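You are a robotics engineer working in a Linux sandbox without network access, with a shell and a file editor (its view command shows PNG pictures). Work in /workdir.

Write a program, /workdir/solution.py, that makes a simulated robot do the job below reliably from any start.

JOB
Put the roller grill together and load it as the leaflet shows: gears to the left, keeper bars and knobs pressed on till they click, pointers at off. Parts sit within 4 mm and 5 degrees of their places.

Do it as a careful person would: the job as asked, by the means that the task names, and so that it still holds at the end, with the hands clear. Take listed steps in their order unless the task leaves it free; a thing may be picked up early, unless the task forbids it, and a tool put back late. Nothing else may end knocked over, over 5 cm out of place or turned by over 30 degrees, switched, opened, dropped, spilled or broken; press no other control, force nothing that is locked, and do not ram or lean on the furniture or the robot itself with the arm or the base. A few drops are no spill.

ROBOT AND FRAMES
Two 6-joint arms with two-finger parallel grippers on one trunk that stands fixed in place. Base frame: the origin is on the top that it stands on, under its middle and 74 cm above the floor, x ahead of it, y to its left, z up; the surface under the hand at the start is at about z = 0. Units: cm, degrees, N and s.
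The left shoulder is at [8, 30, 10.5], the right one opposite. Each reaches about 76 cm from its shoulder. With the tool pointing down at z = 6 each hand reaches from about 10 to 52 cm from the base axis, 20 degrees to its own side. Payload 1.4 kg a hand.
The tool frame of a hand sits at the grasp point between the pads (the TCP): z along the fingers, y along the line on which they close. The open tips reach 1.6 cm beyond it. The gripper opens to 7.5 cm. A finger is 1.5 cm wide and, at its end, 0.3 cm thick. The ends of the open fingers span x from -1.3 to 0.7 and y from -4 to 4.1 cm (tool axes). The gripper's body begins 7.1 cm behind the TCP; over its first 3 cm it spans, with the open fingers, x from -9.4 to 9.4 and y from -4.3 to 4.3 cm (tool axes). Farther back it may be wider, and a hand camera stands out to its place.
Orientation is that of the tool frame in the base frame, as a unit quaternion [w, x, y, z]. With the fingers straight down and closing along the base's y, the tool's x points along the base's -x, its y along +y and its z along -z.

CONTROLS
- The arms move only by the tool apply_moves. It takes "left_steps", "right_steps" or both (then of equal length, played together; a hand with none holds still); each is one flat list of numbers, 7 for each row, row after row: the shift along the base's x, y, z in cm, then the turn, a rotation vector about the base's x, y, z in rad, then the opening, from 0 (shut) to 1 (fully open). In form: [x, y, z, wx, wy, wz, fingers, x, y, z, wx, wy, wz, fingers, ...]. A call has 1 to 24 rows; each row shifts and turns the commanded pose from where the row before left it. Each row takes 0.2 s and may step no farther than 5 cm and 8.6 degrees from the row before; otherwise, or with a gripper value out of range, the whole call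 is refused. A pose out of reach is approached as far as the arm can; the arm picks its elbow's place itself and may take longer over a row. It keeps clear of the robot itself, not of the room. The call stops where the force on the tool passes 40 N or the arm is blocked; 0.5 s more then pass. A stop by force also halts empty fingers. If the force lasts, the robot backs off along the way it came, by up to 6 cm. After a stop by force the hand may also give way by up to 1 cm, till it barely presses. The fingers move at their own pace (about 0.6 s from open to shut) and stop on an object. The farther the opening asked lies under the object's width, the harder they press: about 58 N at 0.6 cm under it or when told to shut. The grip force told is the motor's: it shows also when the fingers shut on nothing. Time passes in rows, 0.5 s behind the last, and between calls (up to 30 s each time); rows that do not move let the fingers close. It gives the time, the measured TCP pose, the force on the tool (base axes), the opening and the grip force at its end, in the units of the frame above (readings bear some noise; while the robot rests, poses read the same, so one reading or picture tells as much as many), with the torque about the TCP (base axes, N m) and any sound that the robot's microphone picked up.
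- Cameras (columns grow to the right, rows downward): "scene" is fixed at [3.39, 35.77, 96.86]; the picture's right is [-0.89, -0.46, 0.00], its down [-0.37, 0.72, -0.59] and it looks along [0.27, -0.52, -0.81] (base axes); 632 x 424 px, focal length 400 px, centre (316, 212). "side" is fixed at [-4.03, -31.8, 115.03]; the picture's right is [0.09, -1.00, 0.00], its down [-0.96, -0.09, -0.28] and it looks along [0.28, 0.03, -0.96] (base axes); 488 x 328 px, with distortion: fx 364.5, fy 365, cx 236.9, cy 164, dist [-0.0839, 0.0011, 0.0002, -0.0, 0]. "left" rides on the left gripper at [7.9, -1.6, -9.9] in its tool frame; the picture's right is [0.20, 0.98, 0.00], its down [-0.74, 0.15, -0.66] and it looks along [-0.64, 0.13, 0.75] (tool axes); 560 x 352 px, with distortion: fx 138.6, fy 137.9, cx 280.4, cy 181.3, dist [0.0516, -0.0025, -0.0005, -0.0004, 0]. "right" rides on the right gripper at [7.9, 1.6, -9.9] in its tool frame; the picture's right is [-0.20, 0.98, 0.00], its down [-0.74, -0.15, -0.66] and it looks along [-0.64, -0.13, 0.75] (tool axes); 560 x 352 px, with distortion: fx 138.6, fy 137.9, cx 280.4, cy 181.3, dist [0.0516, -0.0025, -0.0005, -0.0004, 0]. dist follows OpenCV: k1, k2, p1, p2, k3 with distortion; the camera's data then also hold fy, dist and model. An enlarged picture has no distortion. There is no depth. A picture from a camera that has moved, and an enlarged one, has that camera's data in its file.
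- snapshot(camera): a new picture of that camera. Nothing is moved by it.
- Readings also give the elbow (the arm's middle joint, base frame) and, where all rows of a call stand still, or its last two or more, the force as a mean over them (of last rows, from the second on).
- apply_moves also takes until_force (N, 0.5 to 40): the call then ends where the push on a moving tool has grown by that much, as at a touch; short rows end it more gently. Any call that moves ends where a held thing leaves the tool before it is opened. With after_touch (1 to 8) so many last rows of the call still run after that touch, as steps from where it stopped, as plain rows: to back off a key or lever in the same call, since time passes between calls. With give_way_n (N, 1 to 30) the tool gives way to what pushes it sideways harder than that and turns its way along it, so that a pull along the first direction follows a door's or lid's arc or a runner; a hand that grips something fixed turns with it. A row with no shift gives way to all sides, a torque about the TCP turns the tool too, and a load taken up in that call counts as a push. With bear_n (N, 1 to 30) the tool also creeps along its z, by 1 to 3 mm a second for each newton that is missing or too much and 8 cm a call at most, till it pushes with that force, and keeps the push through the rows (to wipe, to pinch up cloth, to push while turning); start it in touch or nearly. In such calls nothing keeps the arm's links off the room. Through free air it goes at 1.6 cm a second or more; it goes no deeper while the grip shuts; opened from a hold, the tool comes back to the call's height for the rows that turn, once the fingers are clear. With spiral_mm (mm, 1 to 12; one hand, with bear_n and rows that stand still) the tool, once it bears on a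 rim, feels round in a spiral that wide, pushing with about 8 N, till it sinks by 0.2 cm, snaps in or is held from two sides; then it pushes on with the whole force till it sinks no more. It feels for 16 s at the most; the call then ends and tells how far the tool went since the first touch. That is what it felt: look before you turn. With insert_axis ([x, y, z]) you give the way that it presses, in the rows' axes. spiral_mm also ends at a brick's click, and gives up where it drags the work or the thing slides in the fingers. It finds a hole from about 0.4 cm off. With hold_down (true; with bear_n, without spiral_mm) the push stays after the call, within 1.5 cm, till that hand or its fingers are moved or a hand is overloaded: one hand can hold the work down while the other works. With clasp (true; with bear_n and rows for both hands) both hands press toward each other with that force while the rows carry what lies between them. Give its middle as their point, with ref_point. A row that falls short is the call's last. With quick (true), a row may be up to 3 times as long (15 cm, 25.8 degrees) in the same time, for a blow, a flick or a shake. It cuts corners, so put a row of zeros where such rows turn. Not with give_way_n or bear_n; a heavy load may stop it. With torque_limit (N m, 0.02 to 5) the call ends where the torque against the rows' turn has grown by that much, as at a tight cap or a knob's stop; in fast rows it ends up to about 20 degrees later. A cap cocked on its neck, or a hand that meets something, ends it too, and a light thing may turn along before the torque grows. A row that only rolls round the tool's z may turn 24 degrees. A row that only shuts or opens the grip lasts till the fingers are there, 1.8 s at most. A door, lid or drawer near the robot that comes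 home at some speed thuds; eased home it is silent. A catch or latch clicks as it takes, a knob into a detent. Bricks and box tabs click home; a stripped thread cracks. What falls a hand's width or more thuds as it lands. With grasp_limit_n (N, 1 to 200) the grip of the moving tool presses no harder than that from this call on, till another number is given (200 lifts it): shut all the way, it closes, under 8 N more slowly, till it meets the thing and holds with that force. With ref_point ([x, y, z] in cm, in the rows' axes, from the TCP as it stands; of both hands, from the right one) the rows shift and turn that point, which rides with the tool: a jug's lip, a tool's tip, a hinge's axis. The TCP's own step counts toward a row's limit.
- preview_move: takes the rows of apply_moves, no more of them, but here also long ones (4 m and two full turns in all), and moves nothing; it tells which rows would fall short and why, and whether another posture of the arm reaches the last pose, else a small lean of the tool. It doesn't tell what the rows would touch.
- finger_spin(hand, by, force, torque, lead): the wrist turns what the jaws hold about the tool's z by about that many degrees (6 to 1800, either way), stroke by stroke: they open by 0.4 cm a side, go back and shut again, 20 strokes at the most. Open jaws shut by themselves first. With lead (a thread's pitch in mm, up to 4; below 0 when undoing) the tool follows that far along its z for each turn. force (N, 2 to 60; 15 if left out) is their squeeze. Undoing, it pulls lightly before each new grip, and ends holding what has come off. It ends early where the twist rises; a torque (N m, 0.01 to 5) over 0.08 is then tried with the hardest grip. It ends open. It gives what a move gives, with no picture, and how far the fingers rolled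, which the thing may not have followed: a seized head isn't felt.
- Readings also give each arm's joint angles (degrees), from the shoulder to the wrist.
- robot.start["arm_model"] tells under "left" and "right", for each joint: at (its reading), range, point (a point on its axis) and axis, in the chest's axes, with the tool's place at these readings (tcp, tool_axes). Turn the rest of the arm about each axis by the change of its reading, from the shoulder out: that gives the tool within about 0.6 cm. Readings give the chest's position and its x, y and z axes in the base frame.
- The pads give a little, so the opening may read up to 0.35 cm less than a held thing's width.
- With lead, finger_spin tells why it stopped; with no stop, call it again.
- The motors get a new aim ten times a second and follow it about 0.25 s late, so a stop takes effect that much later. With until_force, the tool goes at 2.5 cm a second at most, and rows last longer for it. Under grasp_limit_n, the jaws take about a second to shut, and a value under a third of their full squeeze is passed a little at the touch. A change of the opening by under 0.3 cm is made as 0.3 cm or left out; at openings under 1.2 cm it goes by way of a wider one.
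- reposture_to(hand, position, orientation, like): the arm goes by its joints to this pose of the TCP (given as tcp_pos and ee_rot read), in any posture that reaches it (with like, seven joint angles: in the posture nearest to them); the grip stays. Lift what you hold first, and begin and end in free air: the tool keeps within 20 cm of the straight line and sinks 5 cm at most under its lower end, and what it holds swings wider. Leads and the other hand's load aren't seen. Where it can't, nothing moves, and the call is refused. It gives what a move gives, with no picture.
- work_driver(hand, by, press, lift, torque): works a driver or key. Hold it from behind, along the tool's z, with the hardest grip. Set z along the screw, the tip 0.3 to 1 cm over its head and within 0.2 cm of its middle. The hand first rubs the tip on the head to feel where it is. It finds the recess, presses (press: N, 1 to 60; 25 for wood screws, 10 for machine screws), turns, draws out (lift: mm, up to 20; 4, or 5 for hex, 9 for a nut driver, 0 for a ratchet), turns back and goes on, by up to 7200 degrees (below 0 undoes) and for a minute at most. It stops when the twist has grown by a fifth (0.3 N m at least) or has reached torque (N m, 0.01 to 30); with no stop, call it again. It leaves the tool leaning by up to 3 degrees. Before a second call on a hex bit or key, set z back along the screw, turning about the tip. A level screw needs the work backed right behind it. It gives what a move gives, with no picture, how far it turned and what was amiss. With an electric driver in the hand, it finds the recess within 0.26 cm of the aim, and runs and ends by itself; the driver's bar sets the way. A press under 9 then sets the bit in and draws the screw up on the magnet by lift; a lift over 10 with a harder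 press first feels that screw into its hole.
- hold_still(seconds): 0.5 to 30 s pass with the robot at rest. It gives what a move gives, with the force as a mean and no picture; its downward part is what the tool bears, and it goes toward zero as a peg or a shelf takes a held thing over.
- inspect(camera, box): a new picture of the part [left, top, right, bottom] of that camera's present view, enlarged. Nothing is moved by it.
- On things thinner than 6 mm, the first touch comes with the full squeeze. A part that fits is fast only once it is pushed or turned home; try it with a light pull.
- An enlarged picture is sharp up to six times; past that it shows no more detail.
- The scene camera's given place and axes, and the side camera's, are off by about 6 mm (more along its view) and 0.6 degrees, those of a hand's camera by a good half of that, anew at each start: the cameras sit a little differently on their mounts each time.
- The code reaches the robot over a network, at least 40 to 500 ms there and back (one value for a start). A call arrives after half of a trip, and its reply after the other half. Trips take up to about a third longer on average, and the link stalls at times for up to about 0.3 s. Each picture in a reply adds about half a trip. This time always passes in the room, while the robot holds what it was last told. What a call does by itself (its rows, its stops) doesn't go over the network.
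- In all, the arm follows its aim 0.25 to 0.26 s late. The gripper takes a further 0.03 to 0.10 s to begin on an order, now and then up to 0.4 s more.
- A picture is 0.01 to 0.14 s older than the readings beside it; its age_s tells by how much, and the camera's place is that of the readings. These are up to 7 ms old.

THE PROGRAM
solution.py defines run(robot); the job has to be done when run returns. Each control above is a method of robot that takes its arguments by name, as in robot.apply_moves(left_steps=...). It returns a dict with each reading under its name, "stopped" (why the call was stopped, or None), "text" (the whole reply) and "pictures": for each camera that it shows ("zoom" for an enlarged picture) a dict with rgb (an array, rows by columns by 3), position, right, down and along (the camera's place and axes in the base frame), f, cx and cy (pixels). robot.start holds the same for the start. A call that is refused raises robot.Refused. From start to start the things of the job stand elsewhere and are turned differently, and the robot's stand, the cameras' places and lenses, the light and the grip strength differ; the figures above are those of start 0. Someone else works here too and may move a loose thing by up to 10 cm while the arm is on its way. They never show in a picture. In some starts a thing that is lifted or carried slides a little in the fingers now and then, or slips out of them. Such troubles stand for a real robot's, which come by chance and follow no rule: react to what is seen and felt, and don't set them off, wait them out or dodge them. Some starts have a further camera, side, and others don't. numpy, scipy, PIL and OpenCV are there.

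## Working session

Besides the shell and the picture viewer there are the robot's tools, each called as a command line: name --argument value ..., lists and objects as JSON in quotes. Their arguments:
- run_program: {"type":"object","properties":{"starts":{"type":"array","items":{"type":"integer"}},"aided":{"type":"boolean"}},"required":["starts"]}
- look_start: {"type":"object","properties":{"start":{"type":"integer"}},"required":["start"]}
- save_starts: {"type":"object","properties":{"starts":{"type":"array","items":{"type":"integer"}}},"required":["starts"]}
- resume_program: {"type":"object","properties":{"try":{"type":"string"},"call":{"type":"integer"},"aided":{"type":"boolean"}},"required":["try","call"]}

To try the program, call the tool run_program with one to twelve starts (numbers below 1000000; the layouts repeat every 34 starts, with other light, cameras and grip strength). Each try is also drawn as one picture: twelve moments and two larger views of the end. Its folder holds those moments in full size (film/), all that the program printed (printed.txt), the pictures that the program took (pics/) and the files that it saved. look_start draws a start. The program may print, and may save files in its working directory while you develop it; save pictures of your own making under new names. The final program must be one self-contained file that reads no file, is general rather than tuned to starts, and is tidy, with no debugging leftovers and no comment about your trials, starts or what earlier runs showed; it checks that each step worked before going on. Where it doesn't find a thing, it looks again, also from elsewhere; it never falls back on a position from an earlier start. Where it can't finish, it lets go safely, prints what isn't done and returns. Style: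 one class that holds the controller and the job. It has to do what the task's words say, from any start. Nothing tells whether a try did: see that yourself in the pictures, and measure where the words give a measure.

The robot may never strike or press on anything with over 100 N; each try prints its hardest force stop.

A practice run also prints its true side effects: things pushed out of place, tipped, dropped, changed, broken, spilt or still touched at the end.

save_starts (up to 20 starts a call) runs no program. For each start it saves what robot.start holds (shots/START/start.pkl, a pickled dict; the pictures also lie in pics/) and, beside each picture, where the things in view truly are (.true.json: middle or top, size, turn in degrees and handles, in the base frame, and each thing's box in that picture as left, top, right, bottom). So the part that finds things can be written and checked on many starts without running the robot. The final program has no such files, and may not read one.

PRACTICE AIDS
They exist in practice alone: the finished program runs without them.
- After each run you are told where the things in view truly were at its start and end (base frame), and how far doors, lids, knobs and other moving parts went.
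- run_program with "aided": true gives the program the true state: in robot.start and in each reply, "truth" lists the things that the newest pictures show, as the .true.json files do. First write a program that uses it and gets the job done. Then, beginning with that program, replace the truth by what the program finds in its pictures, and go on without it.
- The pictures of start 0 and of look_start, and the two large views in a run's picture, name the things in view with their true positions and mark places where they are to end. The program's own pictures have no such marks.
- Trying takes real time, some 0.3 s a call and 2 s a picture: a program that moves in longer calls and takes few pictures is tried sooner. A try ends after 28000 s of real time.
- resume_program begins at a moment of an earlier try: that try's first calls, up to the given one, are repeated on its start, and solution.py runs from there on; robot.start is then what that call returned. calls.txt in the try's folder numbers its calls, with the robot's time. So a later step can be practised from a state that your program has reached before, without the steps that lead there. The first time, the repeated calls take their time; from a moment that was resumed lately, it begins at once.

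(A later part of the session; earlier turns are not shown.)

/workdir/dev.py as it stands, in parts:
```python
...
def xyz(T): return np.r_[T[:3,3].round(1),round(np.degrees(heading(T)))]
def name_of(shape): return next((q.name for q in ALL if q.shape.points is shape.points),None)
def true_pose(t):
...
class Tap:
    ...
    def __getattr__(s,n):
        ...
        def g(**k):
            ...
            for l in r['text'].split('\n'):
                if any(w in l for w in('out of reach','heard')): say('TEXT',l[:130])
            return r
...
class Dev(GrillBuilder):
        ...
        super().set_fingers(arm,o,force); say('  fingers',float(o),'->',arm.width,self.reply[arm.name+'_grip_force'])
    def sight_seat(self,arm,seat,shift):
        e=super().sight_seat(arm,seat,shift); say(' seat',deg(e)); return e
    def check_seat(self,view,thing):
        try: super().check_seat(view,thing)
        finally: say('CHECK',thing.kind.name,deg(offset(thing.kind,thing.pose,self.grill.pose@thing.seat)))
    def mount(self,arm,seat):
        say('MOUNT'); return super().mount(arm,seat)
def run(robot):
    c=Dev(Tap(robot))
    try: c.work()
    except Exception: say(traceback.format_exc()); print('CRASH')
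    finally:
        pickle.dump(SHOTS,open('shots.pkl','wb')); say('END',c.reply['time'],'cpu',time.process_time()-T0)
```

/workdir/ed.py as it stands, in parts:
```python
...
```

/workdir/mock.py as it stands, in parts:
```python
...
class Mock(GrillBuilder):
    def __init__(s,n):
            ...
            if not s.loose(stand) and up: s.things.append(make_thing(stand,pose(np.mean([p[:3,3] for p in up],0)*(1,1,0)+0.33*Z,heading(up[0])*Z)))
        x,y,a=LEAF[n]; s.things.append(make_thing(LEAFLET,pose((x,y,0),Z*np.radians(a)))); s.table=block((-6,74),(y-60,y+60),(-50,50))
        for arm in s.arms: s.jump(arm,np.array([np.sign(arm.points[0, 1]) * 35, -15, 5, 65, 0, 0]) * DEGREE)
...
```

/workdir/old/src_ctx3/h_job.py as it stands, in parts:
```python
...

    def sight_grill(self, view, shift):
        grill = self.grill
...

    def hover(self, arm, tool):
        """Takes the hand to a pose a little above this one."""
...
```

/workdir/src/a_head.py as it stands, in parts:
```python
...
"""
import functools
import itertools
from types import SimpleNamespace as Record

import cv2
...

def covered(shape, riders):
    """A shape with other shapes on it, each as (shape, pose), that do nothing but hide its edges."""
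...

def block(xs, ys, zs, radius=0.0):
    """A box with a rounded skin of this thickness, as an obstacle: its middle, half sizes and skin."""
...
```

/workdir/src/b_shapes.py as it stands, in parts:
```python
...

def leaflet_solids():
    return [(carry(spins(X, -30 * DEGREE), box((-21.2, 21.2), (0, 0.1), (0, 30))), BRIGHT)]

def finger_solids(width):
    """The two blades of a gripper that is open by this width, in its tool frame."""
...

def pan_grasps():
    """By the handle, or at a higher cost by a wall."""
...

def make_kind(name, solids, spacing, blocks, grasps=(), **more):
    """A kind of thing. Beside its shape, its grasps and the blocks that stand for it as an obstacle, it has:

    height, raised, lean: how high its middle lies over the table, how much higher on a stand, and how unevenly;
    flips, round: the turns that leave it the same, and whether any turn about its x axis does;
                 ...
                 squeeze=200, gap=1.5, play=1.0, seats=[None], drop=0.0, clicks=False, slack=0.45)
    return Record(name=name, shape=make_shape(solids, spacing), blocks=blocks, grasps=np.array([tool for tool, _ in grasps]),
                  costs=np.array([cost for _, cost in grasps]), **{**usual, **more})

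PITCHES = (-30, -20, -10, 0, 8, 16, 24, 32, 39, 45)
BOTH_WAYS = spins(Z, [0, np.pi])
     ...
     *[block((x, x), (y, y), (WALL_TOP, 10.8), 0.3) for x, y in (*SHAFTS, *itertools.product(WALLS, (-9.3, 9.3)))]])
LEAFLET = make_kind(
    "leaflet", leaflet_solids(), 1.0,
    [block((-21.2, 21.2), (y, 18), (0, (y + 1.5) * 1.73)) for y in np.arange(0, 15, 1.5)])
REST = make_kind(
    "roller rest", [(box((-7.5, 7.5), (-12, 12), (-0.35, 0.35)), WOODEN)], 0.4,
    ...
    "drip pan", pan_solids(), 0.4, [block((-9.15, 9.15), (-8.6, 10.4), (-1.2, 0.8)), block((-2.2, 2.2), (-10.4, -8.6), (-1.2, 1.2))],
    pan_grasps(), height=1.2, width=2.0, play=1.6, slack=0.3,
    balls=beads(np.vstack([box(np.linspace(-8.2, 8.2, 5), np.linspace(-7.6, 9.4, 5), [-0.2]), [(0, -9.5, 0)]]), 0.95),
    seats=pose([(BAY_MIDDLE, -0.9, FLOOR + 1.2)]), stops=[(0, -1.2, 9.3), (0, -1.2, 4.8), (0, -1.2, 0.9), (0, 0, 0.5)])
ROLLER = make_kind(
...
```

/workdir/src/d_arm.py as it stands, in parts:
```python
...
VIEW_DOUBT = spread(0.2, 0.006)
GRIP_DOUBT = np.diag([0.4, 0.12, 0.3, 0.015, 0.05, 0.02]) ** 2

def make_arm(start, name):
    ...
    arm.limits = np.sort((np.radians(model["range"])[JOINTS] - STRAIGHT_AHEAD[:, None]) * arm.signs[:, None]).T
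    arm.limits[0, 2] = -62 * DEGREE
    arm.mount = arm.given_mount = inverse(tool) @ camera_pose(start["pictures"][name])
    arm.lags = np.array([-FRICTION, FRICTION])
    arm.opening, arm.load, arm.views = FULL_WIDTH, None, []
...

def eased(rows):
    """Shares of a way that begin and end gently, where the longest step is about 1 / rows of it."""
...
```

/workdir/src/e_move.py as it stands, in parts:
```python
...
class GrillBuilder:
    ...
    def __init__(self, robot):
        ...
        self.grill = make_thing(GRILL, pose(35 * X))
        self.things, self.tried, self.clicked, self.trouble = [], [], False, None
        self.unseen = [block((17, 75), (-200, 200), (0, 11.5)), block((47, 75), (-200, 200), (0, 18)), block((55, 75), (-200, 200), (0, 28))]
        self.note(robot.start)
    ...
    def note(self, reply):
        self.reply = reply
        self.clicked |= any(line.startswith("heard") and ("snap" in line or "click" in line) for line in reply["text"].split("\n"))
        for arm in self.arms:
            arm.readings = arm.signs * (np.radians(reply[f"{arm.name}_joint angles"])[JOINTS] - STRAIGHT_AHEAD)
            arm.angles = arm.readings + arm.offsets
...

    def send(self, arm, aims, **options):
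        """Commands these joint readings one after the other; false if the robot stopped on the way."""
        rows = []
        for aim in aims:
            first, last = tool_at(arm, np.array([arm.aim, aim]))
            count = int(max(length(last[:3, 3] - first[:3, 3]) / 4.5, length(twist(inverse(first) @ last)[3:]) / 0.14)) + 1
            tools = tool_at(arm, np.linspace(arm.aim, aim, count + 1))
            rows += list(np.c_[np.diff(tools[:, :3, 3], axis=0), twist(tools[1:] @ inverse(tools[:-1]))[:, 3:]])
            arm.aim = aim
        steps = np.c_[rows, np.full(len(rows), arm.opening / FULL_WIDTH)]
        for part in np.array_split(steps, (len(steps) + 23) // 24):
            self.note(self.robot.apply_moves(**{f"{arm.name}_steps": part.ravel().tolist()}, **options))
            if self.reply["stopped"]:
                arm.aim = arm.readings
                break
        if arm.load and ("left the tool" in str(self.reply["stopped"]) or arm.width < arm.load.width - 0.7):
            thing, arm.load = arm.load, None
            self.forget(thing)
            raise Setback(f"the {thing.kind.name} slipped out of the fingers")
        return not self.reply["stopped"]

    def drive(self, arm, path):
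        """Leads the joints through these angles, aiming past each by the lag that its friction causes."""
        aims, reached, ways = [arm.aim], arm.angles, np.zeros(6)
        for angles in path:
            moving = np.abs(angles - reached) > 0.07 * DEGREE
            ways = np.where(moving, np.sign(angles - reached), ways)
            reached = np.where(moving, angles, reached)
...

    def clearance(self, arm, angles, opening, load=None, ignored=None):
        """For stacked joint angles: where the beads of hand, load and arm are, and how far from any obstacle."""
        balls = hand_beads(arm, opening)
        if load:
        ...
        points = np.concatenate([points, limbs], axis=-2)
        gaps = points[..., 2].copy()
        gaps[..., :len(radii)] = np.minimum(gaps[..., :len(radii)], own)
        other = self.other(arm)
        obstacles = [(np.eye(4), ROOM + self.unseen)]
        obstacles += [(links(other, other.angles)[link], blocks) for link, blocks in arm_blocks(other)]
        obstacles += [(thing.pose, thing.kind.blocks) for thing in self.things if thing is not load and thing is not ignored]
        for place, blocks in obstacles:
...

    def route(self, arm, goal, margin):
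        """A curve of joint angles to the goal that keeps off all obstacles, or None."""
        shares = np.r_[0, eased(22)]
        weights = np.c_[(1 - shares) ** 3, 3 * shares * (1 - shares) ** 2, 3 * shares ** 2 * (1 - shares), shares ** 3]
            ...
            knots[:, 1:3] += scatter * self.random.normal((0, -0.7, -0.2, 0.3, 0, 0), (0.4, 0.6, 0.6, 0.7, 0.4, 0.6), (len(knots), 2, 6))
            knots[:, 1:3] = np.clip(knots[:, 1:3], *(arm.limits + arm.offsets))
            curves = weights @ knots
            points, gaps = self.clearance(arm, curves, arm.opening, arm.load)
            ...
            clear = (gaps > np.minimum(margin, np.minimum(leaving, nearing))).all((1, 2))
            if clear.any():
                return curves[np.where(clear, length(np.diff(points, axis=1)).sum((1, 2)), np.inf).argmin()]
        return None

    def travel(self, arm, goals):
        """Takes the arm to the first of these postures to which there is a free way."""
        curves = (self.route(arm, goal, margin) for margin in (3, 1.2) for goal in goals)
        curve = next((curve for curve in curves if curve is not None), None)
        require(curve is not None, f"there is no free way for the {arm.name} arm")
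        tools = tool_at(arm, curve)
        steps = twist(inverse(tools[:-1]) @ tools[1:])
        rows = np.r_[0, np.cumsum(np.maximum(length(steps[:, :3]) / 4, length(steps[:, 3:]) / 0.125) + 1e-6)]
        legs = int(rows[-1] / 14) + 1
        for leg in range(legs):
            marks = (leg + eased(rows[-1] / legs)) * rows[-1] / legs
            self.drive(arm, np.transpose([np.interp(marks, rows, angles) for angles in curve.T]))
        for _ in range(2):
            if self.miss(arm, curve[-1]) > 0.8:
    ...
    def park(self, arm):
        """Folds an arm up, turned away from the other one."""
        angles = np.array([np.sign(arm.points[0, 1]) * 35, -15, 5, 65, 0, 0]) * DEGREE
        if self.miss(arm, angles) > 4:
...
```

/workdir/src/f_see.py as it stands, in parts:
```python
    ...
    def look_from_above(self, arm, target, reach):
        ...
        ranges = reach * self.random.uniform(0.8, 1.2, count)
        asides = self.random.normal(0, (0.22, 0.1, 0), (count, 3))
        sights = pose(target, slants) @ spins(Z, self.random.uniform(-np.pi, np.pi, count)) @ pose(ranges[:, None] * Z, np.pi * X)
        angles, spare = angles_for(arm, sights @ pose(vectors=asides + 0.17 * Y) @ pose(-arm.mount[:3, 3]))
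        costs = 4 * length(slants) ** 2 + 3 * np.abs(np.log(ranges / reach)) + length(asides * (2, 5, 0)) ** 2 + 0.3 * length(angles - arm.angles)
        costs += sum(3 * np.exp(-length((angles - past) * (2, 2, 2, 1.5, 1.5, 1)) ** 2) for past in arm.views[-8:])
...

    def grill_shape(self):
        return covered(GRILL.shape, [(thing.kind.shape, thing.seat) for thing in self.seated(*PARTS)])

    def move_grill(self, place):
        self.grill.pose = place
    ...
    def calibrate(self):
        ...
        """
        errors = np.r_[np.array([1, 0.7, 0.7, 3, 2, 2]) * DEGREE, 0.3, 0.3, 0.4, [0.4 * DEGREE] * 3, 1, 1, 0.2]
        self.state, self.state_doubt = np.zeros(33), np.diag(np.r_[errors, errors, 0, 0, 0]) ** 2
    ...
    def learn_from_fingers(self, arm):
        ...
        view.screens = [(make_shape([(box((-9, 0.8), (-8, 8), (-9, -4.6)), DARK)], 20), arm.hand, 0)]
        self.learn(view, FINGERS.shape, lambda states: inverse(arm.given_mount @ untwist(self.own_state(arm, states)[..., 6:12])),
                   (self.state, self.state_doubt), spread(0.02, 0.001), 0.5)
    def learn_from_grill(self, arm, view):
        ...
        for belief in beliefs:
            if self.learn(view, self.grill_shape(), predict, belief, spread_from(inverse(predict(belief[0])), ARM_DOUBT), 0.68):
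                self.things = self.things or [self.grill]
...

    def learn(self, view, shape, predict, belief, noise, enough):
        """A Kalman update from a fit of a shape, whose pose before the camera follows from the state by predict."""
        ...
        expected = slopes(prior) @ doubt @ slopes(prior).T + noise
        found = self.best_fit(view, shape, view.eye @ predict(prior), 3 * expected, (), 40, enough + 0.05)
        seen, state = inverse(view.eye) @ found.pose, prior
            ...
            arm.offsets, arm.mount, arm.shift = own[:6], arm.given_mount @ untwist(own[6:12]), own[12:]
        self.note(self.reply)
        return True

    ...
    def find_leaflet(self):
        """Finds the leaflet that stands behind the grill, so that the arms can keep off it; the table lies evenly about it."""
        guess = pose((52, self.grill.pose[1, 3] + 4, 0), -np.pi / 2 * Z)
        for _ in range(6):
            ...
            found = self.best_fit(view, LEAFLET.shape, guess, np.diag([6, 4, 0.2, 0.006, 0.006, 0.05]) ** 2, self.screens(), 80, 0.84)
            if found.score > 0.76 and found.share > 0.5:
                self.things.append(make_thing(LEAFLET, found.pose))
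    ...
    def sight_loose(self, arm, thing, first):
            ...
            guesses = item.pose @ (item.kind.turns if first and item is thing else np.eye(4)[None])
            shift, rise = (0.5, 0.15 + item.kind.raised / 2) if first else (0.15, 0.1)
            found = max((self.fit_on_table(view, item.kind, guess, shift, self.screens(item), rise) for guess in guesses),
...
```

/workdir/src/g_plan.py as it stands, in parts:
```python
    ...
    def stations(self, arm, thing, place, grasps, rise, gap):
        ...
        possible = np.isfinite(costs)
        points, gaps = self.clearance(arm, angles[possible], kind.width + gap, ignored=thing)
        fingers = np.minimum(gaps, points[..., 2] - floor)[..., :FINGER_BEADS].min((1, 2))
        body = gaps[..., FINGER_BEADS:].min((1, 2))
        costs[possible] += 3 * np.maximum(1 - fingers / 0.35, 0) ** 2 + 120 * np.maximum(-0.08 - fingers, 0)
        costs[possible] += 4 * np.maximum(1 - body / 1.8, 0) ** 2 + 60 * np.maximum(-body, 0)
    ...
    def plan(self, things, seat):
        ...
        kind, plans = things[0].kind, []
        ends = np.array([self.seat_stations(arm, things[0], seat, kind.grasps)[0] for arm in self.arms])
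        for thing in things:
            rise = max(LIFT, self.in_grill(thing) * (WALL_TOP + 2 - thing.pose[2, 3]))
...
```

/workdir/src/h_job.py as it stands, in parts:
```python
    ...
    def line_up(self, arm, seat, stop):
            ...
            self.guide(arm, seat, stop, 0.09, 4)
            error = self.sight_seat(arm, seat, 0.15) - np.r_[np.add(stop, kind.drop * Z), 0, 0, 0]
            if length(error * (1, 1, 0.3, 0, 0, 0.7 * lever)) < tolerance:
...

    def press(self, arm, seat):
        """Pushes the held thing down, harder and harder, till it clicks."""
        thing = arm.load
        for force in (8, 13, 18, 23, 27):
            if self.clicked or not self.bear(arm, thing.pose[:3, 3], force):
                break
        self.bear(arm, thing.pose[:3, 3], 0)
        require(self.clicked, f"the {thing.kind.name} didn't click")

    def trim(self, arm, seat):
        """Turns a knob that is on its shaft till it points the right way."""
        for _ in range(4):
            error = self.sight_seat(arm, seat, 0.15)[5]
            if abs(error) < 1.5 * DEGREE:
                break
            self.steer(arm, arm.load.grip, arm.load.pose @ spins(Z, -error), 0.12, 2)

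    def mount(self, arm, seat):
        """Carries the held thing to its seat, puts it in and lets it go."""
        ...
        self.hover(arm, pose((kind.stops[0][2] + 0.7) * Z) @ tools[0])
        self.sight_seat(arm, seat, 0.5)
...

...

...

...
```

```bash
cd /workdir && cat > p1.py <<'E'
from ed import *
H,B,V,A,M,S,P,J=['src/'+n+'.py' for n in 'a_head b_shapes c_vision d_arm e_move f_see g_plan h_job'.split()]
sub(H,"import itertools\n","import itertools\nimport re\n")
cut(H,"def covered(","def block(",'''def joined(shape, riders):
    """A shape with other shapes on it, each given as (shape, pose)."""
    parts = [(shape, np.eye(4)), *riders]
    turned = {name: np.vstack([getattr(part, name) @ place[:3, :3].T for part, place in parts]) for name in ("steps", "first", "second")}
    return Record(planes=[faces @ inverse(place) for part, place in parts for faces in part.planes],
                  balls=np.vstack([np.c_[carry(place, part.balls[:, :3]), part.balls[:, 3]] for part, place in parts]),
                  points=np.vstack([carry(place, part.points) for part, place in parts]),
                  tones=np.vstack([part.tones for part, _ in parts]), corners=shape.corners, **turned)


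''')
cut(B,"def pan_grasps(","def make_kind(",'''def pan_wall_grasps():
    walls = (((-9.05, 0.9, 0), 90), ((9.05, 0.9, 0), 90), ((0, 10.3, 0), 0))
    return [grasp for centre, yaw in walls
            for grasp in make_grasps(centre, (yaw, yaw + 180), (-15, 0, 15, 30), [(0, 2), (4, 3), (-4, 3)], 0.55)]


''')
sub(B,"def make_kind(name, solids, spacing, blocks, grasps=(), **more):\n    \"\"\"A kind of thing. Beside its shape, its grasps and the blocks that stand for it as an obstacle, it has:\n\n",
 "def make_kind(name, solids, spacing, blocks, grasps=(), makeshifts=(), **more):\n    \"\"\"A kind of thing. Beside its shape, its grasps and the blocks that stand for it as an obstacle, it has:\n\n    makeshifts: further grasps, which serve only to move it about on the table;\n")
cut(B,"    return Record(name=name, shape=make_shape","PITCHES =",'''    every = [*grasps, *makeshifts]
    return Record(name=name, shape=make_shape(solids, spacing), blocks=blocks, grasps=np.array([tool for tool, _ in every]),
                  costs=np.array([cost for _, cost in every]), barred=np.repeat([0, np.inf], [len(grasps), len(makeshifts)]),
                  **{**usual, **more})


''')
sub(B,"    pan_grasps(), height=1.2, width=2.0, play=1.6, slack=0.3,","    make_grasps((0, -9.43, 0), (0, 180), (-10, -5, 0, 5, 10, 20, 30, 40), [(0, 0), (1.2, 0.2), (-1.2, 0.2)], 0.6),\n    pan_wall_grasps(), height=1.2, width=2.0, play=1.6, drop=0.3, slack=0.3,")
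sub(B,"seats=pose([(BAY_MIDDLE, -0.9, FLOOR + 1.2)]), stops=[(0, -1.2, 9.3), (0, -1.2, 4.8), (0, -1.2, 0.9), (0, 0, 0.5)])","seats=pose([(BAY_MIDDLE, -0.87, FLOOR + 1.2)]), stops=[(0, -1.2, 9), (0, -1.2, 4.5), (0, -1.2, 0.7), (0, 0, 0.15)])")
sub(A,"    arm.limits[0, 2] = -62 * DEGREE\n","    arm.limits[0, 2] = -62 * DEGREE\n    arm.parked = np.array([np.sign(arm.points[0, 1]) * 35, -15, 5, 65, 0, 0]) * DEGREE\n")
sub(A,"def eased(",'''def rows_through(arm, aims):
    """The rows of apply_moves that lead an arm's command on through these joint readings."""
    tools = tool_at(arm, np.vstack([arm.aim, aims]))
    return np.c_[np.diff(tools[:, :3, 3], axis=0), twist(tools[1:] @ inverse(tools[:-1]))[:, 3:], np.full(len(aims), arm.opening / FULL_WIDTH)]


def eased(''')
sub(M,"        self.things, self.tried, self.clicked, self.trouble = [], [], False, None\n","""        self.table, self.focus = block((-6, 74), (-40, 40), (-50, 50)), 35 * X
        self.things, self.tried, self.latched, self.trouble = [], [], False, None
        self.state, self.state_doubt = np.zeros(33), np.diag(np.r_[ARM_ERRORS, ARM_ERRORS, 0, 0, 0]) ** 2
""")
sub(A,"GRIP_DOUBT =","ARM_ERRORS = np.r_[np.array([1, 0.7, 0.7, 3, 2, 2]) * DEGREE, 0.3, 0.3, 0.4, [0.4 * DEGREE] * 3, 1, 1, 0.2]\nGRIP_DOUBT =")
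cut(S,"        errors = np.r_[np.array([1, 0.7","        for arm in self.arms:\n            self.park","")
sub(M,"""        self.clicked |= any(line.startswith("heard") and ("snap" in line or "click" in line) for line in reply["text"].split("\\n"))
""","""        for sound in re.findall("snap|click|pop", " ".join(re.findall("^heard.*", reply["text"], re.MULTILINE))):
            self.latched = sound != "pop"
""")
sub(S,"        self.note(self.reply)\n        return True","        self.note({**self.reply, \"text\": \"\"})\n        return True")
cut(M,"    def send(","    def drive(",'''    def send(self, arm, aims, **options):
        """Commands these joint readings one after the other; false if the robot stopped on the way."""
        dense = []
        for first, last in itertools.pairwise([arm.aim, *aims]):
            step = twist(inverse(tool_at(arm, first)) @ tool_at(arm, last))
            dense += list(np.linspace(first, last, int(max(length(step[:3]) / 4.3, length(step[3:]) / 0.135)) + 2)[1:])
        for part in np.array_split(dense, (len(dense) + 23) // 24):
            self.note(self.robot.apply_moves(**{f"{arm.name}_steps": rows_through(arm, part).ravel().tolist()}, **options))
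            stopped, short = self.reply["stopped"], "out of reach" in self.reply["text"]
            arm.aim = arm.readings if stopped or short else part[-1]
            if short:
                self.settle(arm)
            if stopped or short:
                break
        if arm.load and ("left the tool" in str(stopped) or arm.width < arm.load.width - 0.7):
            thing, arm.load = arm.load, None
            self.forget(thing)
            raise Setback(f"the {thing.kind.name} slipped out of the fingers")
        return not (stopped or short)

    def settle(self, arm):
        """Makes the pose that the arm has reached its commanded one."""
        place = {name: self.reply[f"{arm.name}_{key}"] for name, key in (("position", "tcp_pos"), ("orientation", "ee_rot"), ("like", "joint angles"))}
        with contextlib.suppress(self.robot.Refused):
            self.note(self.robot.reposture_to(hand=arm.name, **{name: list(map(float, value)) for name, value in place.items()}))

''')
sub(H,"import functools\n","import contextlib\nimport functools\n")
cut(M,"    def clearance(","        balls = hand_beads",'''    def clearance(self, arm, angles, opening, load=None, ignored=None, floor=0.0, planned=False):
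        """For stacked joint angles: where the beads of hand, load and arm are, and how far from any obstacle.

        For a move that is only planned, the other arm counts as parked.
        """
''')
sub(M,"        gaps = points[..., 2].copy()\n","        gaps = points[..., 2] - floor\n")
sub(M,"        obstacles += [(links(other, other.angles)[link], blocks) for link, blocks in arm_blocks(other)]\n",
      "        obstacles += [(links(other, other.parked if planned else other.angles)[link], np.add(blocks, 1.5 * np.eye(7)[6]))\n                      for link, blocks in arm_blocks(other)]\n")
cut(M,"    def route(","        shares =",'''    def routes(self, arm, goal, margin):
        """Curves of joint angles to the goal that keep off all obstacles, the more direct ones first."""
''')
sub(M,"*(arm.limits + arm.offsets))\n            curves","*(arm.limits + arm.offsets + [[4 * DEGREE], [-4 * DEGREE]]))\n            curves")
cut(M,"            if clear.any():","        tools = tool_at(arm, curve)",'''            if clear.any():
                yield curves[np.where(clear, length(np.diff(points, axis=1)).sum((1, 2)), np.inf).argmin()]

    def allowed(self, arm, curve):
        """Whether the robot would follow a curve of joint angles to its end."""
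        rows = rows_through(arm, np.clip(curve[2::2] - arm.offsets, *arm.limits))
        try:
            return "fall short" not in self.robot.preview_move(**{f"{arm.name}_steps": rows.ravel().tolist()})["text"]
        except self.robot.Refused:
            return False

    def travel(self, arm, goals):
        """Takes the arm to the first of these postures to which there is a free way."""
        curves = (curve for margin in (3, 1.2) for goal in goals for curve in itertools.islice(self.routes(arm, goal, margin), 3))
        curve = next((curve for curve in curves if self.allowed(arm, curve)), None)
        require(curve is not None, f"there is no free way for the {arm.name} arm")
''')
cut(M,"        angles = np.array([np.sign(arm.points[0, 1]) * 35","    def hover(",'''        if self.miss(arm, arm.parked) > 4:
            self.travel(arm, [arm.parked])

''')
sub(P,"""        points, gaps = self.clearance(arm, angles[possible], kind.width + gap, ignored=thing)
        fingers = np.minimum(gaps, points[..., 2] - floor)[..., :FINGER_BEADS].min((1, 2))
        body = gaps[..., FINGER_BEADS:].min((1, 2))
""","""        gaps = self.clearance(arm, angles[possible], kind.width + gap, ignored=thing, floor=floor, planned=True)[1]
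        fingers, body = gaps[..., :FINGER_BEADS].min((1, 2)), gaps[..., FINGER_BEADS:].min((1, 2))
""")
sub(P,"kind.grasps)[0] for arm in self.arms])\n        for thing in things:","kind.grasps)[0] + kind.barred for arm in self.arms])\n        for thing in things:")
sub(S,"        asides = self.random.normal(0, (0.22, 0.1, 0), (count, 3))","        asides = self.random.normal(0, (0.16, 0.08, 0), (count, 3))")
sub(S,"asides + 0.17 * Y","asides + 0.13 * Y")
sub(S,"length(asides * (2, 5, 0)) ** 2","length(asides * (4, 7, 0)) ** 2")
cut(S,"    def grill_shape(","    def move_grill(",'''    def grill_shape(self):
        return joined(GRILL.shape, [(thing.kind.shape, thing.seat) for thing in self.seated(*PARTS[1:])])

''')
sub(S,"        found = self.best_fit(view, shape, view.eye @ predict(prior), 3 * expected, (), 40, enough + 0.05)","        found = self.best_fit(view, shape, view.eye @ predict(prior), 3 * expected, screens, 40, enough + 0.05)")
sub(S,"def learn(self, view, shape, predict, belief, noise, enough):","def learn(self, view, shape, screens, predict, belief, noise, enough):")
sub(S,"self.learn(view, FINGERS.shape, lambda","self.learn(view, FINGERS.shape, [], lambda")
sub(S,"            if self.learn(view, self.grill_shape(), predict, belief, spread_from(inverse(predict(belief[0])), ARM_DOUBT), 0.68):",
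      "            screens = [(pan.kind.shape, view.eye @ predict(belief[0]) @ pan.seat, 0.15) for pan in self.seated(PAN)]\n            if self.learn(view, self.grill_shape(), screens, predict, belief, spread_from(inverse(predict(belief[0])), ARM_DOUBT), 0.68):")
sub(S,"(0.5, 0.15 + item.kind.raised / 2) if first","(0.5, 0.4 + item.kind.raised / 2) if first")
cut(S,"    def sight_grill(","    def check_seat(",'''    def sight_grill(self, view, first):
        """Measures where the grill stands for this posture of the arm; after the first look, little can have changed."""
        guess, doubt = self.grill.pose, spread(0.15, 0.004)
        if first:
            guess = pose(guess[:3, 3] * (1, 1, 0), heading(guess) * Z)
            doubt = spread(0.4, 0, 0, 0.02) + spread_from(inverse(guess) @ view.eye, VIEW_DOUBT)
        found = self.best_fit(view, self.grill_shape(), guess, doubt, self.screens(self.grill, *self.seated(*PARTS[1:])), 8)
        require(found.score > (0.65 if first else 0.52), "the grill isn't where it was seen")
        if found.score > 0.6:
            self.move_grill(found.pose)

    def sight_seat(self, arm, seat, first=False):
        """Measures the held thing and the grill in one picture, and gives the thing's offset from its seat."""
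        thing, bounds = arm.load, carry(self.grill.pose, seat[:3, 3] + box((-9, 9), (-9, 9), [0]))
        view = self.picture(arm, np.vstack([carry(thing.pose, thing.kind.shape.corners), bounds, *[self.grill_bounds(0)] * first]))
        self.sight_load(arm, view)
        self.sight_grill(view, first)
        return offset(thing.kind, thing.pose, self.grill.pose @ seat)

''')
cut(S,"    def check_seat(",None,'''    def check_seat(self, arm, thing, seat):
        """Checks that a thing which was let go sits in its seat."""
        kind, corners = thing.kind, thing.kind.shape.corners
        view = self.picture(arm, carry(self.grill.pose @ seat, corners + 7 * np.sign(corners)))
        self.sight_grill(view, True)
        goal = self.grill.pose @ seat
        found = self.best_fit(view, kind.shape, goal, spread(0.25, 0.02, 0.2, 0.3 / length(corners).max()), self.screens(thing), 8)
        error = offset(kind, found.pose, goal)
        require(found.score > 0.58 and found.share > 0.25, f"the {kind.name} doesn't show in its place")
        thing.pose = found.pose
        require(length(error[:3]) < kind.slack and length(error[3:]) < 4 * DEGREE, f"the {kind.name} doesn't sit in its place")
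''')
s=open(J).read().replace("self.sight_seat(arm, seat, 0.15)","self.sight_seat(arm, seat)").replace("self.sight_seat(arm, seat, 0.5)","self.sight_seat(arm, seat, True)").replace("self.clicked","self.latched"); open(J,'w').write(s)
cut(J,"    def press(","    def trim(",'''    def press(self, arm, seat):
        """Pushes the held thing down, harder and harder, till it clicks, and opens the fingers; again if the catch lets go."""
        thing, kind = arm.load, arm.load.kind
        for _ in range(4):
            for force in (8, 13, 18, 23, 27):
                if self.latched or not self.bear(arm, thing.pose[:3, 3], force):
                    break
            self.bear(arm, thing.pose[:3, 3], 0)
            require(self.latched, f"the {kind.name} didn't click")
            if kind is KNOB:
                self.attempt(self.trim, arm, seat)
            self.set_fingers(arm, kind.width + kind.play)
            if self.latched:
                return
            self.set_fingers(arm, 0)
        raise Setback(f"the {kind.name} doesn't stay clicked")

''')
cut(J,"        arm.lags = lags\n","    def withdraw(",'''        arm.lags = lags
        self.let_go(arm, kind.play, max(5, WALL_TOP + 3 - arm.hand[2, 3]))

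    def confirm(self, arm, thing, seat):
        """Looks, if need be from several sides, whether a thing sits in its seat; till then it counts as loose."""
        thing.seat, thing.pose = None, self.grill.pose @ seat
        for count in range(4):
            if count:
                self.attempt(self.look_from_above, arm, carry(self.grill.pose, seat[:3, 3]), 24)
            if self.attempt(self.check_seat, arm, thing, seat):
                thing.seat = seat
                return self.move_grill(self.grill.pose)
        thing.pose = levelled(thing.kind, thing.pose)
        raise self.trouble

''')
sub(J,"""            if self.attempt(self.mount, arm, seat) or plan.thing.seat is not None:
                return self.confirm(arm, plan.thing)
            self.focus = plan.thing.pose[:3, 3] * (1, 1, 0)
""","""            done = self.attempt(self.mount, arm, seat)
            self.focus = plan.thing.pose[:3, 3] * (1, 1, 0)
            if done or any(thing is plan.thing for thing in self.things) and not arm.load:
                return self.confirm(arm, plan.thing, seat)
""")
sub(J,"        self.unseen, self.focus = [], self.grill.pose[:3, 3]\n","        self.unseen = []\n")
sub('dev.py',"def name_of(shape): return next((q.name for q in ALL if q.shape.points is shape.points),None)","def name_of(shape): return next((q.name for q in ALL if q.shape.corners is shape.corners),None)")
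cut('dev.py',"    def sight_seat(","    def mount(",'''    def sight_seat(self,arm,seat,first=False):
        e=super().sight_seat(arm,seat,first); say(' seat',deg(e)); return e
    def check_seat(self,arm,thing,seat):
        try: super().check_seat(arm,thing,seat)
        finally: say('CHECK',thing.kind.name,deg(offset(thing.kind,thing.pose,self.grill.pose@seat)))
    def settle(self,arm):
        q=arm.readings; super().settle(arm); say('SETTLE',np.degrees(arm.readings-q),self.reply['text'][:80].replace('\\n','|'))
    def allowed(self,arm,curve):
        ok=super().allowed(arm,curve)
        if not ok: say('NOTALLOWED')
        return ok
''')
sub('dev.py',"    try: c.work()\n","    import cProfile; prof=cProfile.Profile()\n    try: prof.runcall(c.work)\n")
sub('dev.py',"        pickle.dump(SHOTS,open('shots.pkl','wb')); say('END'","        prof.dump_stats('prof.out'); pickle.dump(SHOTS,open('shots.pkl','wb')); say('END'")
sub('dev.py',"for w in('out of reach','heard')): say('TEXT',l[:130])","for w in('out of reach','heard','fall short')): say('TEXT',l.replace('approached as far as the arm can','')[:150])")
E
python p1.py && ./mk.sh x0.py && sed -n '/def mount/,/def confirm/p' src/h_job.py && python mock.py 3 8 31
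```

```text
    def mount(self, arm, seat):
        """Carries the held thing to its seat, puts it in and lets it go."""
        thing, kind = arm.load, arm.load.kind
        costs, tools = self.seat_stations(arm, thing, seat, inverse(thing.grip)[None])
        require(costs[0] < HOPELESS, f"the hand can't get the {kind.name} to its place")
        renaming = inverse(tools[0] @ thing.grip) @ self.grill.pose @ pose(kind.drop * Z) @ seat
        thing.grip, thing.ideal = thing.grip @ renaming, thing.ideal @ renaming
        self.hover(arm, pose((kind.stops[0][2] + 0.7) * Z) @ tools[0])
        self.sight_seat(arm, seat, True)
        self.guide(arm, seat, np.add(kind.stops[0], 0.9 * Z), 0.25, 4)
        self.sight_seat(arm, seat)
        self.latched = False
        for stop in kind.stops:
            self.line_up(arm, seat, stop)
        lags = arm.lags.copy()
        self.attempt(self.guide, arm, seat, (0, 0, 0), 0.15, 2)
        require(arm.load, self.trouble)
        if kind.clicks:
            self.press(arm, seat)
        else:
            error = self.sight_seat(arm, seat)
            require(length(error[:2]) < kind.slack + 0.1 and error[2] < kind.drop + 0.5, f"the {kind.name} doesn't go into its place")
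        arm.lags = lags
        self.let_go(arm, kind.play, max(5, WALL_TOP + 3 - arm.hand[2, 3]))

    def confirm(self, arm, thing, seat):
3 dr: R6>R1 | ro: R0 R1 R1 R2 L3 | ke: R0 R0 | kn: L2 L2 | br: R2 R2 R3 R5 12s
8 dr: R6 | ro: L1 L1 L1 L1 L1 | ke: R1 R0 | kn: L6>L2 L4 | br: R2 R2 R4 R43 18s
31 dr: L6>L1 | ro: L0 L1 L1 L1 L1 | ke: R4>L0 R1 | kn: L9>L0 FAIL[63. 55.] | br: L3 R4 R3 R10 23s
```

```bash
cd /workdir && python - <<'E'
from ed import *
J='src/h_job.py'
sub(J,"        arm.lags = lags\n        self.let_go(arm, kind.play, max(5, WALL_TOP + 3 - arm.hand[2, 3]))\n","        arm.lags = lags\n")
sub(J,"puts it in and lets it go.","and puts it in.")
sub(J,"to its seat, and puts it in.","to its seat and puts it in.")
sub(J,"""            done = self.attempt(self.mount, arm, seat)
            self.focus = plan.thing.pose[:3, 3] * (1, 1, 0)
            if done or any(thing is plan.thing for thing in self.things) and not arm.load:
                return self.confirm(arm, plan.thing, seat)
""","""            if self.attempt(self.mount, arm, seat):
                self.attempt(self.let_go, arm, kind.play, max(5, WALL_TOP + 3 - arm.hand[2, 3]))
                return self.confirm(arm, plan.thing, seat)
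            self.focus = plan.thing.pose[:3, 3] * (1, 1, 0)
""")
E
cat > t19.py <<'E'
exec(open('mock.py').read().split("if __name__")[0])
c=Mock(31); k=[t for t in c.loose(KNOB) if t.pose[0,3]>60][0]; arm=c.arms[0]
print('knob',k.pose[:3,3],'leaf',LEAF[31],'base',arm.points[0])
tools=k.pose@KNOB.grasps; co,ang=c.reach_costs(arm,tools,LIFT); sp=np.degrees(room(arm,ang))
for i in np.argsort(-sp.min(1))[:4]:
    p,g=c.clearance(arm,ang[i],4.6,ignored=k,planned=True); print(sp[i],round(co[i],1),np.degrees(ang[i,0]),g.min(1),g.argmin(1))
c=Mock(8); print(c.grill.pose[:3,3],np.degrees(heading(c.grill.pose)),LEAF[8])
for kind in PARTS[:4]:
    for t,s in zip(c.loose(kind),kind.seats): t.seat=s; t.pose=c.grill.pose@s
for t in c.loose(BRATWURST):
    print(t.pose[:3,3],round(np.degrees(heading(t.pose))),[round(c.stations(a,t,t.pose,BRATWURST.grasps,LIFT,0.9)[0].min(),1) for a in c.arms])
E
python t19.py; python top.py 2 8 31
```

```text
knob [60.3 61.3  1. ] leaf (52.8, 30.2, -93.1) base [ 6.  30.   6.4]
[30.1 27.4 24. ] 1.0 [ 28.8  54.2 -31.9  23.    5.8  -5.8] [0.5 2.  2.3] [ 2 76 76]
[29.9 27.1 23.8] 1.0 [ 31.3  54.3 -32.1  23.1  -6.6   6.6] [0.5 2.3 3.6] [ 2  2 26]
[24.  20.7 16.7] 1.1 [ 26.3  57.2 -38.   28.8  17.8 -18.8] [-1.   0.2  0.8] [80 80 80]
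[23.3 20.  15.9] 1.1 [ 33.8  57.5 -38.7  29.4 -18.6  19.6] [0.5 2.3 3.7] [26 26 26]
[29.4 -5.8  0. ] 172.0 (47.7, -4.6, -91.7)
[ 53.4 -48.3   2.1] -2 [np.float64(inf), np.float64(0.2)]
[ 53.7 -39.5   2.1] -2 [np.float64(inf), np.float64(0.1)]
[ 58.6 -59.    1.1] -175 [np.float64(inf), np.float64(0.8)]
[ 64.4 -27.5   1.1] -8 [np.float64(inf), np.float64(37.0)]
```

View /workdir/m.png

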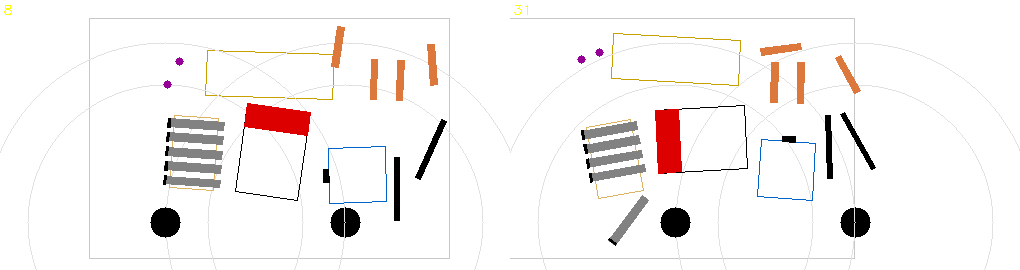

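```bash
cd /workdir && cat > t19.py <<'E'
exec(open('mock.py').read().split("if __name__")[0])
def show(c,arm,k,gap):
    kind=k.kind
    tools=(k.pose@alike(kind)[:,None]@kind.grasps).reshape(-1,4,4); co,ang=c.reach_costs(arm,tools,LIFT); sp=np.degrees(room(arm,ang)).min(1)
    ok=np.flatnonzero(sp>-3); p,g=c.clearance(arm,ang[ok],kind.width+gap,ignored=k,planned=True); gb=g[...,48:].min(1)
    for j in np.argsort(-np.minimum(gb.min(1),sp[ok]/3))[:5]:
        i=ok[j]; print(round(sp[i],1),round(co[i],1),np.degrees(ang[i,0]),'body',gb[j].min().round(1),48+gb[j].argmin(),'fing',g[j,:,:48].min().round(2),'z',tools[i,:3,2].round(2))
c=Mock(31); k=[t for t in c.loose(KNOB) if t.pose[0,3]>62][0]; print(k.pose[:3,3]); show(c,c.arms[0],k,1.5)
c=Mock(8); k=[t for t in c.loose(BRATWURST) if t.pose[0,3]>62][0]; show(c,c.arms[1],k,0.9)
E
python t19.py; python - <<'E'
import cv2,json,numpy as np
from montage import montage
ims=[]
for s in (8,31):
    for cam in ('scene','side'):
        try: 
            im=cv2.imread(f'/workdir/shots/{s}/pics/000_{cam}.png')
            if im is not None: ims.append(im)
        except: pass
montage(ims,'/workdir/m.png',2,1,[str(i) for i in range(len(ims))])
E
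```

```text
[62.6 55.3  1. ]
-0.8 inf [ 30.   62.9 -50.2  41.5 -29.4  34.3] body -0.8 48 fing 0.15 z [ 0.7 -0.2 -0.7]
20.9 1.0 [ 28.   55.3 -34.5  27.5 -18.7  19.8] body -1.1 68 fing -0.13 z [ 0.7  0.  -0.7]
7.4 1.4 [ 25.2  59.3 -44.7  36.7  -5.8   7.2] body -1.9 60 fing -0.81 z [ 0.6  0.2 -0.8]
27.9 1.0 [ 25.5  52.3 -28.4  21.5  -6.7   6.7] body -2.1 60 fing -0.92 z [ 0.7  0.2 -0.7]
7.8 1.4 [ 23.2  59.2 -44.4  36.5   4.9  -6.1] body -2.6 76 fing -1.16 z [ 0.5  0.3 -0.8]
28.6 4.4 [ -9.1  52.9 -27.7  35.3  36.5  17.6] body 1.1 80 fing -0.89 z [ 0.5  0.5 -0.7]
28.6 4.4 [ -9.1  52.9 -27.7  35.3  36.5  17.6] body 1.1 80 fing -0.89 z [ 0.5  0.5 -0.7]
11.5 6.5 [-11.4  63.4 -42.1  36.9  46.3  21.8] body 0.8 76 fing -0.63 z [ 0.5  0.6 -0.6]
11.5 6.5 [-11.4  63.4 -42.1  36.9  46.3  21.8] body 0.8 76 fing -0.63 z [ 0.5  0.6 -0.6]
4.7 5.5 [ -9.1  63.3 -47.3  44.5  36.5  17.7] body 0.7 80 fing -0.56 z [ 0.5  0.5 -0.7]
```

View /workdir/m.png

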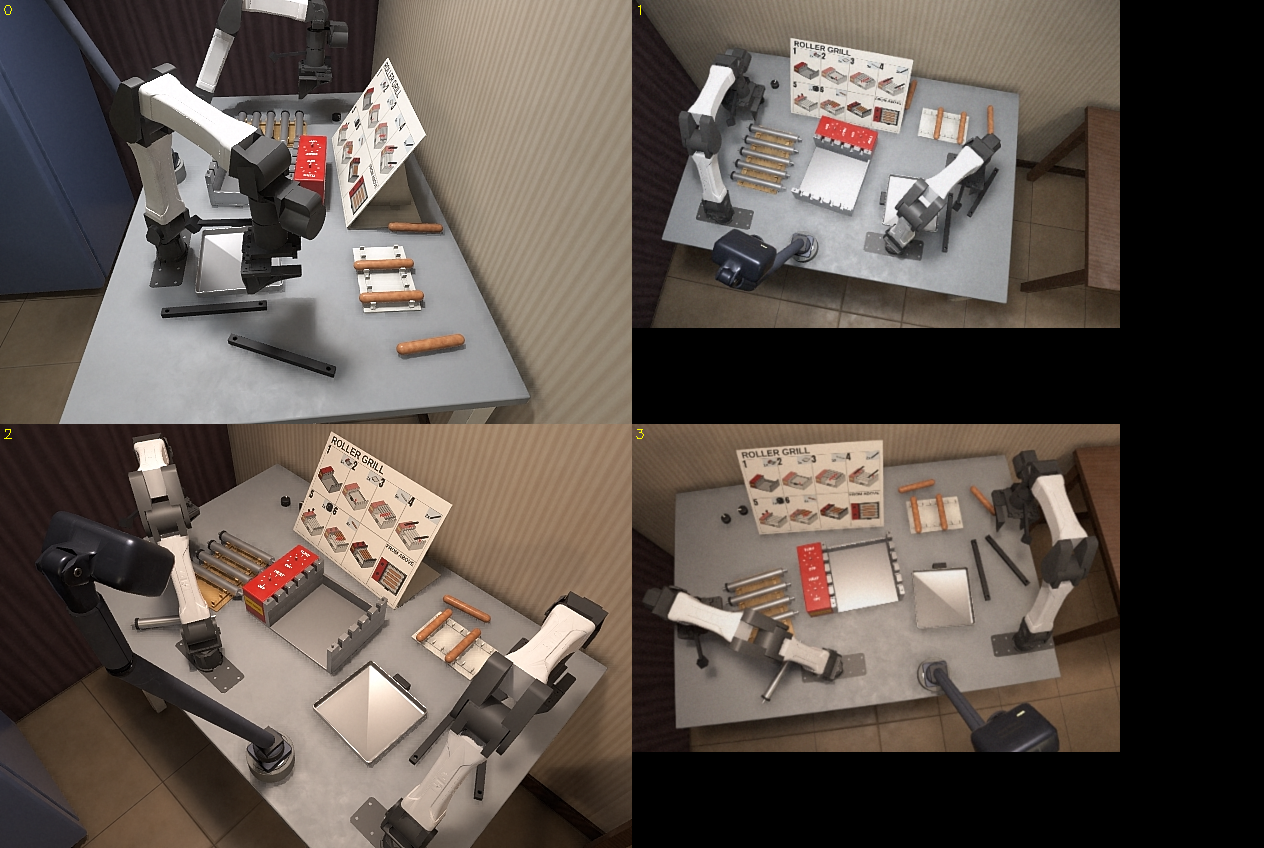

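```bash
cd /workdir && cat > t20.py <<'E'
exec(open('load.py').read())
LEAF=pickle.load(open('leaf.pkl','rb'))
c=[]
for n in range(34):
    st=pickle.load(open(f'shots/{n}/start.pkl','rb')); p=st['pictures']['scene']; x,y,a=LEAF[n]; L=pose((x,y,0),Z*np.radians(a))
    e=carry(inverse(L),np.array(p['position'])); c.append((e[1]/abs(e[0]) if abs(e[0])>25 else -9,n,p,L,e))
ims=[];labs=[]
for _,n,p,L,e in sorted(c,key=lambda t:-t[0])[:6]:
    v=make_view(p,camera_pose(p)); z=4
    im=cv2.resize(np.ascontiguousarray(p['rgb'][:,:,::-1]),None,fx=z,fy=z,interpolation=cv2.INTER_CUBIC)
    sg=np.sign(e[0]); pr=lambda P:((project(v,carry(inverse(v.eye)@L,np.array(P,float)))+0.5)*z).astype(int)
    for P in [(sg*21.2,y,0) for y in (0,5,10,15,20)]+[(sg*21.2,h/1.732,h) for h in (5,10,15,20,25)]+[(sg*16.2,y,0) for y in (10,15,20)]:
        cv2.circle(im,tuple(map(int,pr(P))),2,(0,255,0),-1)
    u=pr((sg*21.2,9,10)); u=np.clip(u,220,np.array(im.shape[1::-1])-220)
    ims.append(im[u[1]-220:u[1]+220,u[0]-220:u[0]+220].copy()); labs.append(f'{n} {e.round()}')
montage(ims,'m.png',3,1,labs)
E
python t20.py
```

```text
(no output)
```

View /workdir/m.png

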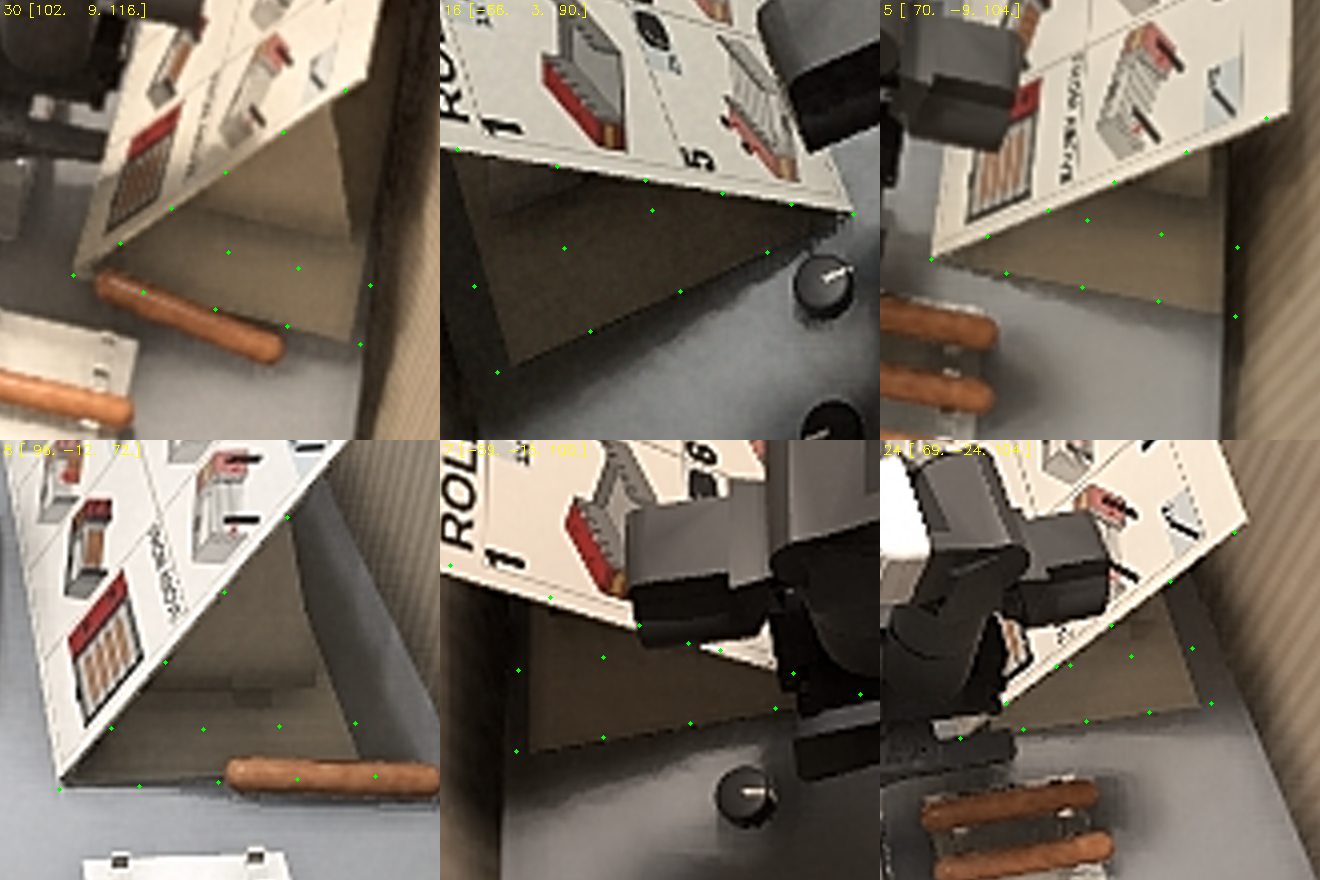

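```bash
cd /workdir && python - <<'E'
from ed import *
B,S='src/b_shapes.py','src/f_see.py'
cut(B,"def leaflet_solids(","def finger_solids(","")
cut(B,"LEAFLET = make_kind(","REST = make_kind(",'''LEAFLET = make_kind(
    "leaflet", [(box((-21.2, 21.2), (0, 0.1), (0, 30)), BRIGHT)], 1.0,
    [block((-21.2, 21.2), (-0.3, 0.6), (0, 30)), block((-12, 12), (0, 16), (0, 30))])
''')
cut(S,"        guess = pose((52, self.grill.pose[1, 3] + 4, 0)","            if found.score > 0.76",'''        foot, lean = pose((52, self.grill.pose[1, 3] + 4, 0), -np.pi / 2 * Z), spins(X, -30 * DEGREE)
        doubt = spread_from(inverse(lean), np.diag([6, 4, 0.2, 0.006, 0.006, 0.05]) ** 2)
        for _ in range(6):
            view = self.picture(self.look_near(carry(foot, 8 * Z), 45), carry(foot @ lean, LEAFLET.shape.corners * (1.7, 1, 1.25)))
            found = self.best_fit(view, LEAFLET.shape, foot @ lean, doubt, self.screens(), 80, 0.84)
''')
sub('mock.py',"make_thing(LEAFLET,pose((x,y,0),Z*np.radians(a)))","make_thing(LEAFLET,pose((x,y,0),Z*np.radians(a))@spins(X,-30*DEGREE))")
E
python mock.py 8 31 30 12 26 32 16
```

```text
8 dr: R6 | ro: L1 L1 L1 L1 L1 | ke: R1 R0 | kn: L6>L2 L4 | br: R2 R2 R4 R12 14s
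31 dr: L6>L1 | ro: L0 L1 L1 L1 L1 | ke: R4>L0 R1 | kn: L9>L0 FAIL[63. 55.] | br: L3 R4 R3 R10 16s
30 dr: R1 | ro: R1 R1 R1 R1 L1 | ke: R0 R0 | kn: L5>R0 L7>R0 | br: R2 R2 R3 R10 14s
12 dr: R1 | ro: L1 L1 L1 L1 L2 | ke: R1 R0 | kn: L1 L2 | br: R2 R2 R2 R6 9s
26 dr: R1 | ro: R2 R2 L2 L1 L1 | ke: R1 R0 | kn: L1 L2 | br: R2 R2 R2 R11 9s
32 dr: R1 | ro: R0 R1 R1 R2 R2 | ke: R0 R0 | kn: L2 L6>R0 | br: R2 R2 R4 R9 13s
16 dr: R2 | ro: L1 L1 L1 L1 L4 | ke: R1 R0 | kn: L3 L2 | br: R2 R2 R2 R2 13s
```

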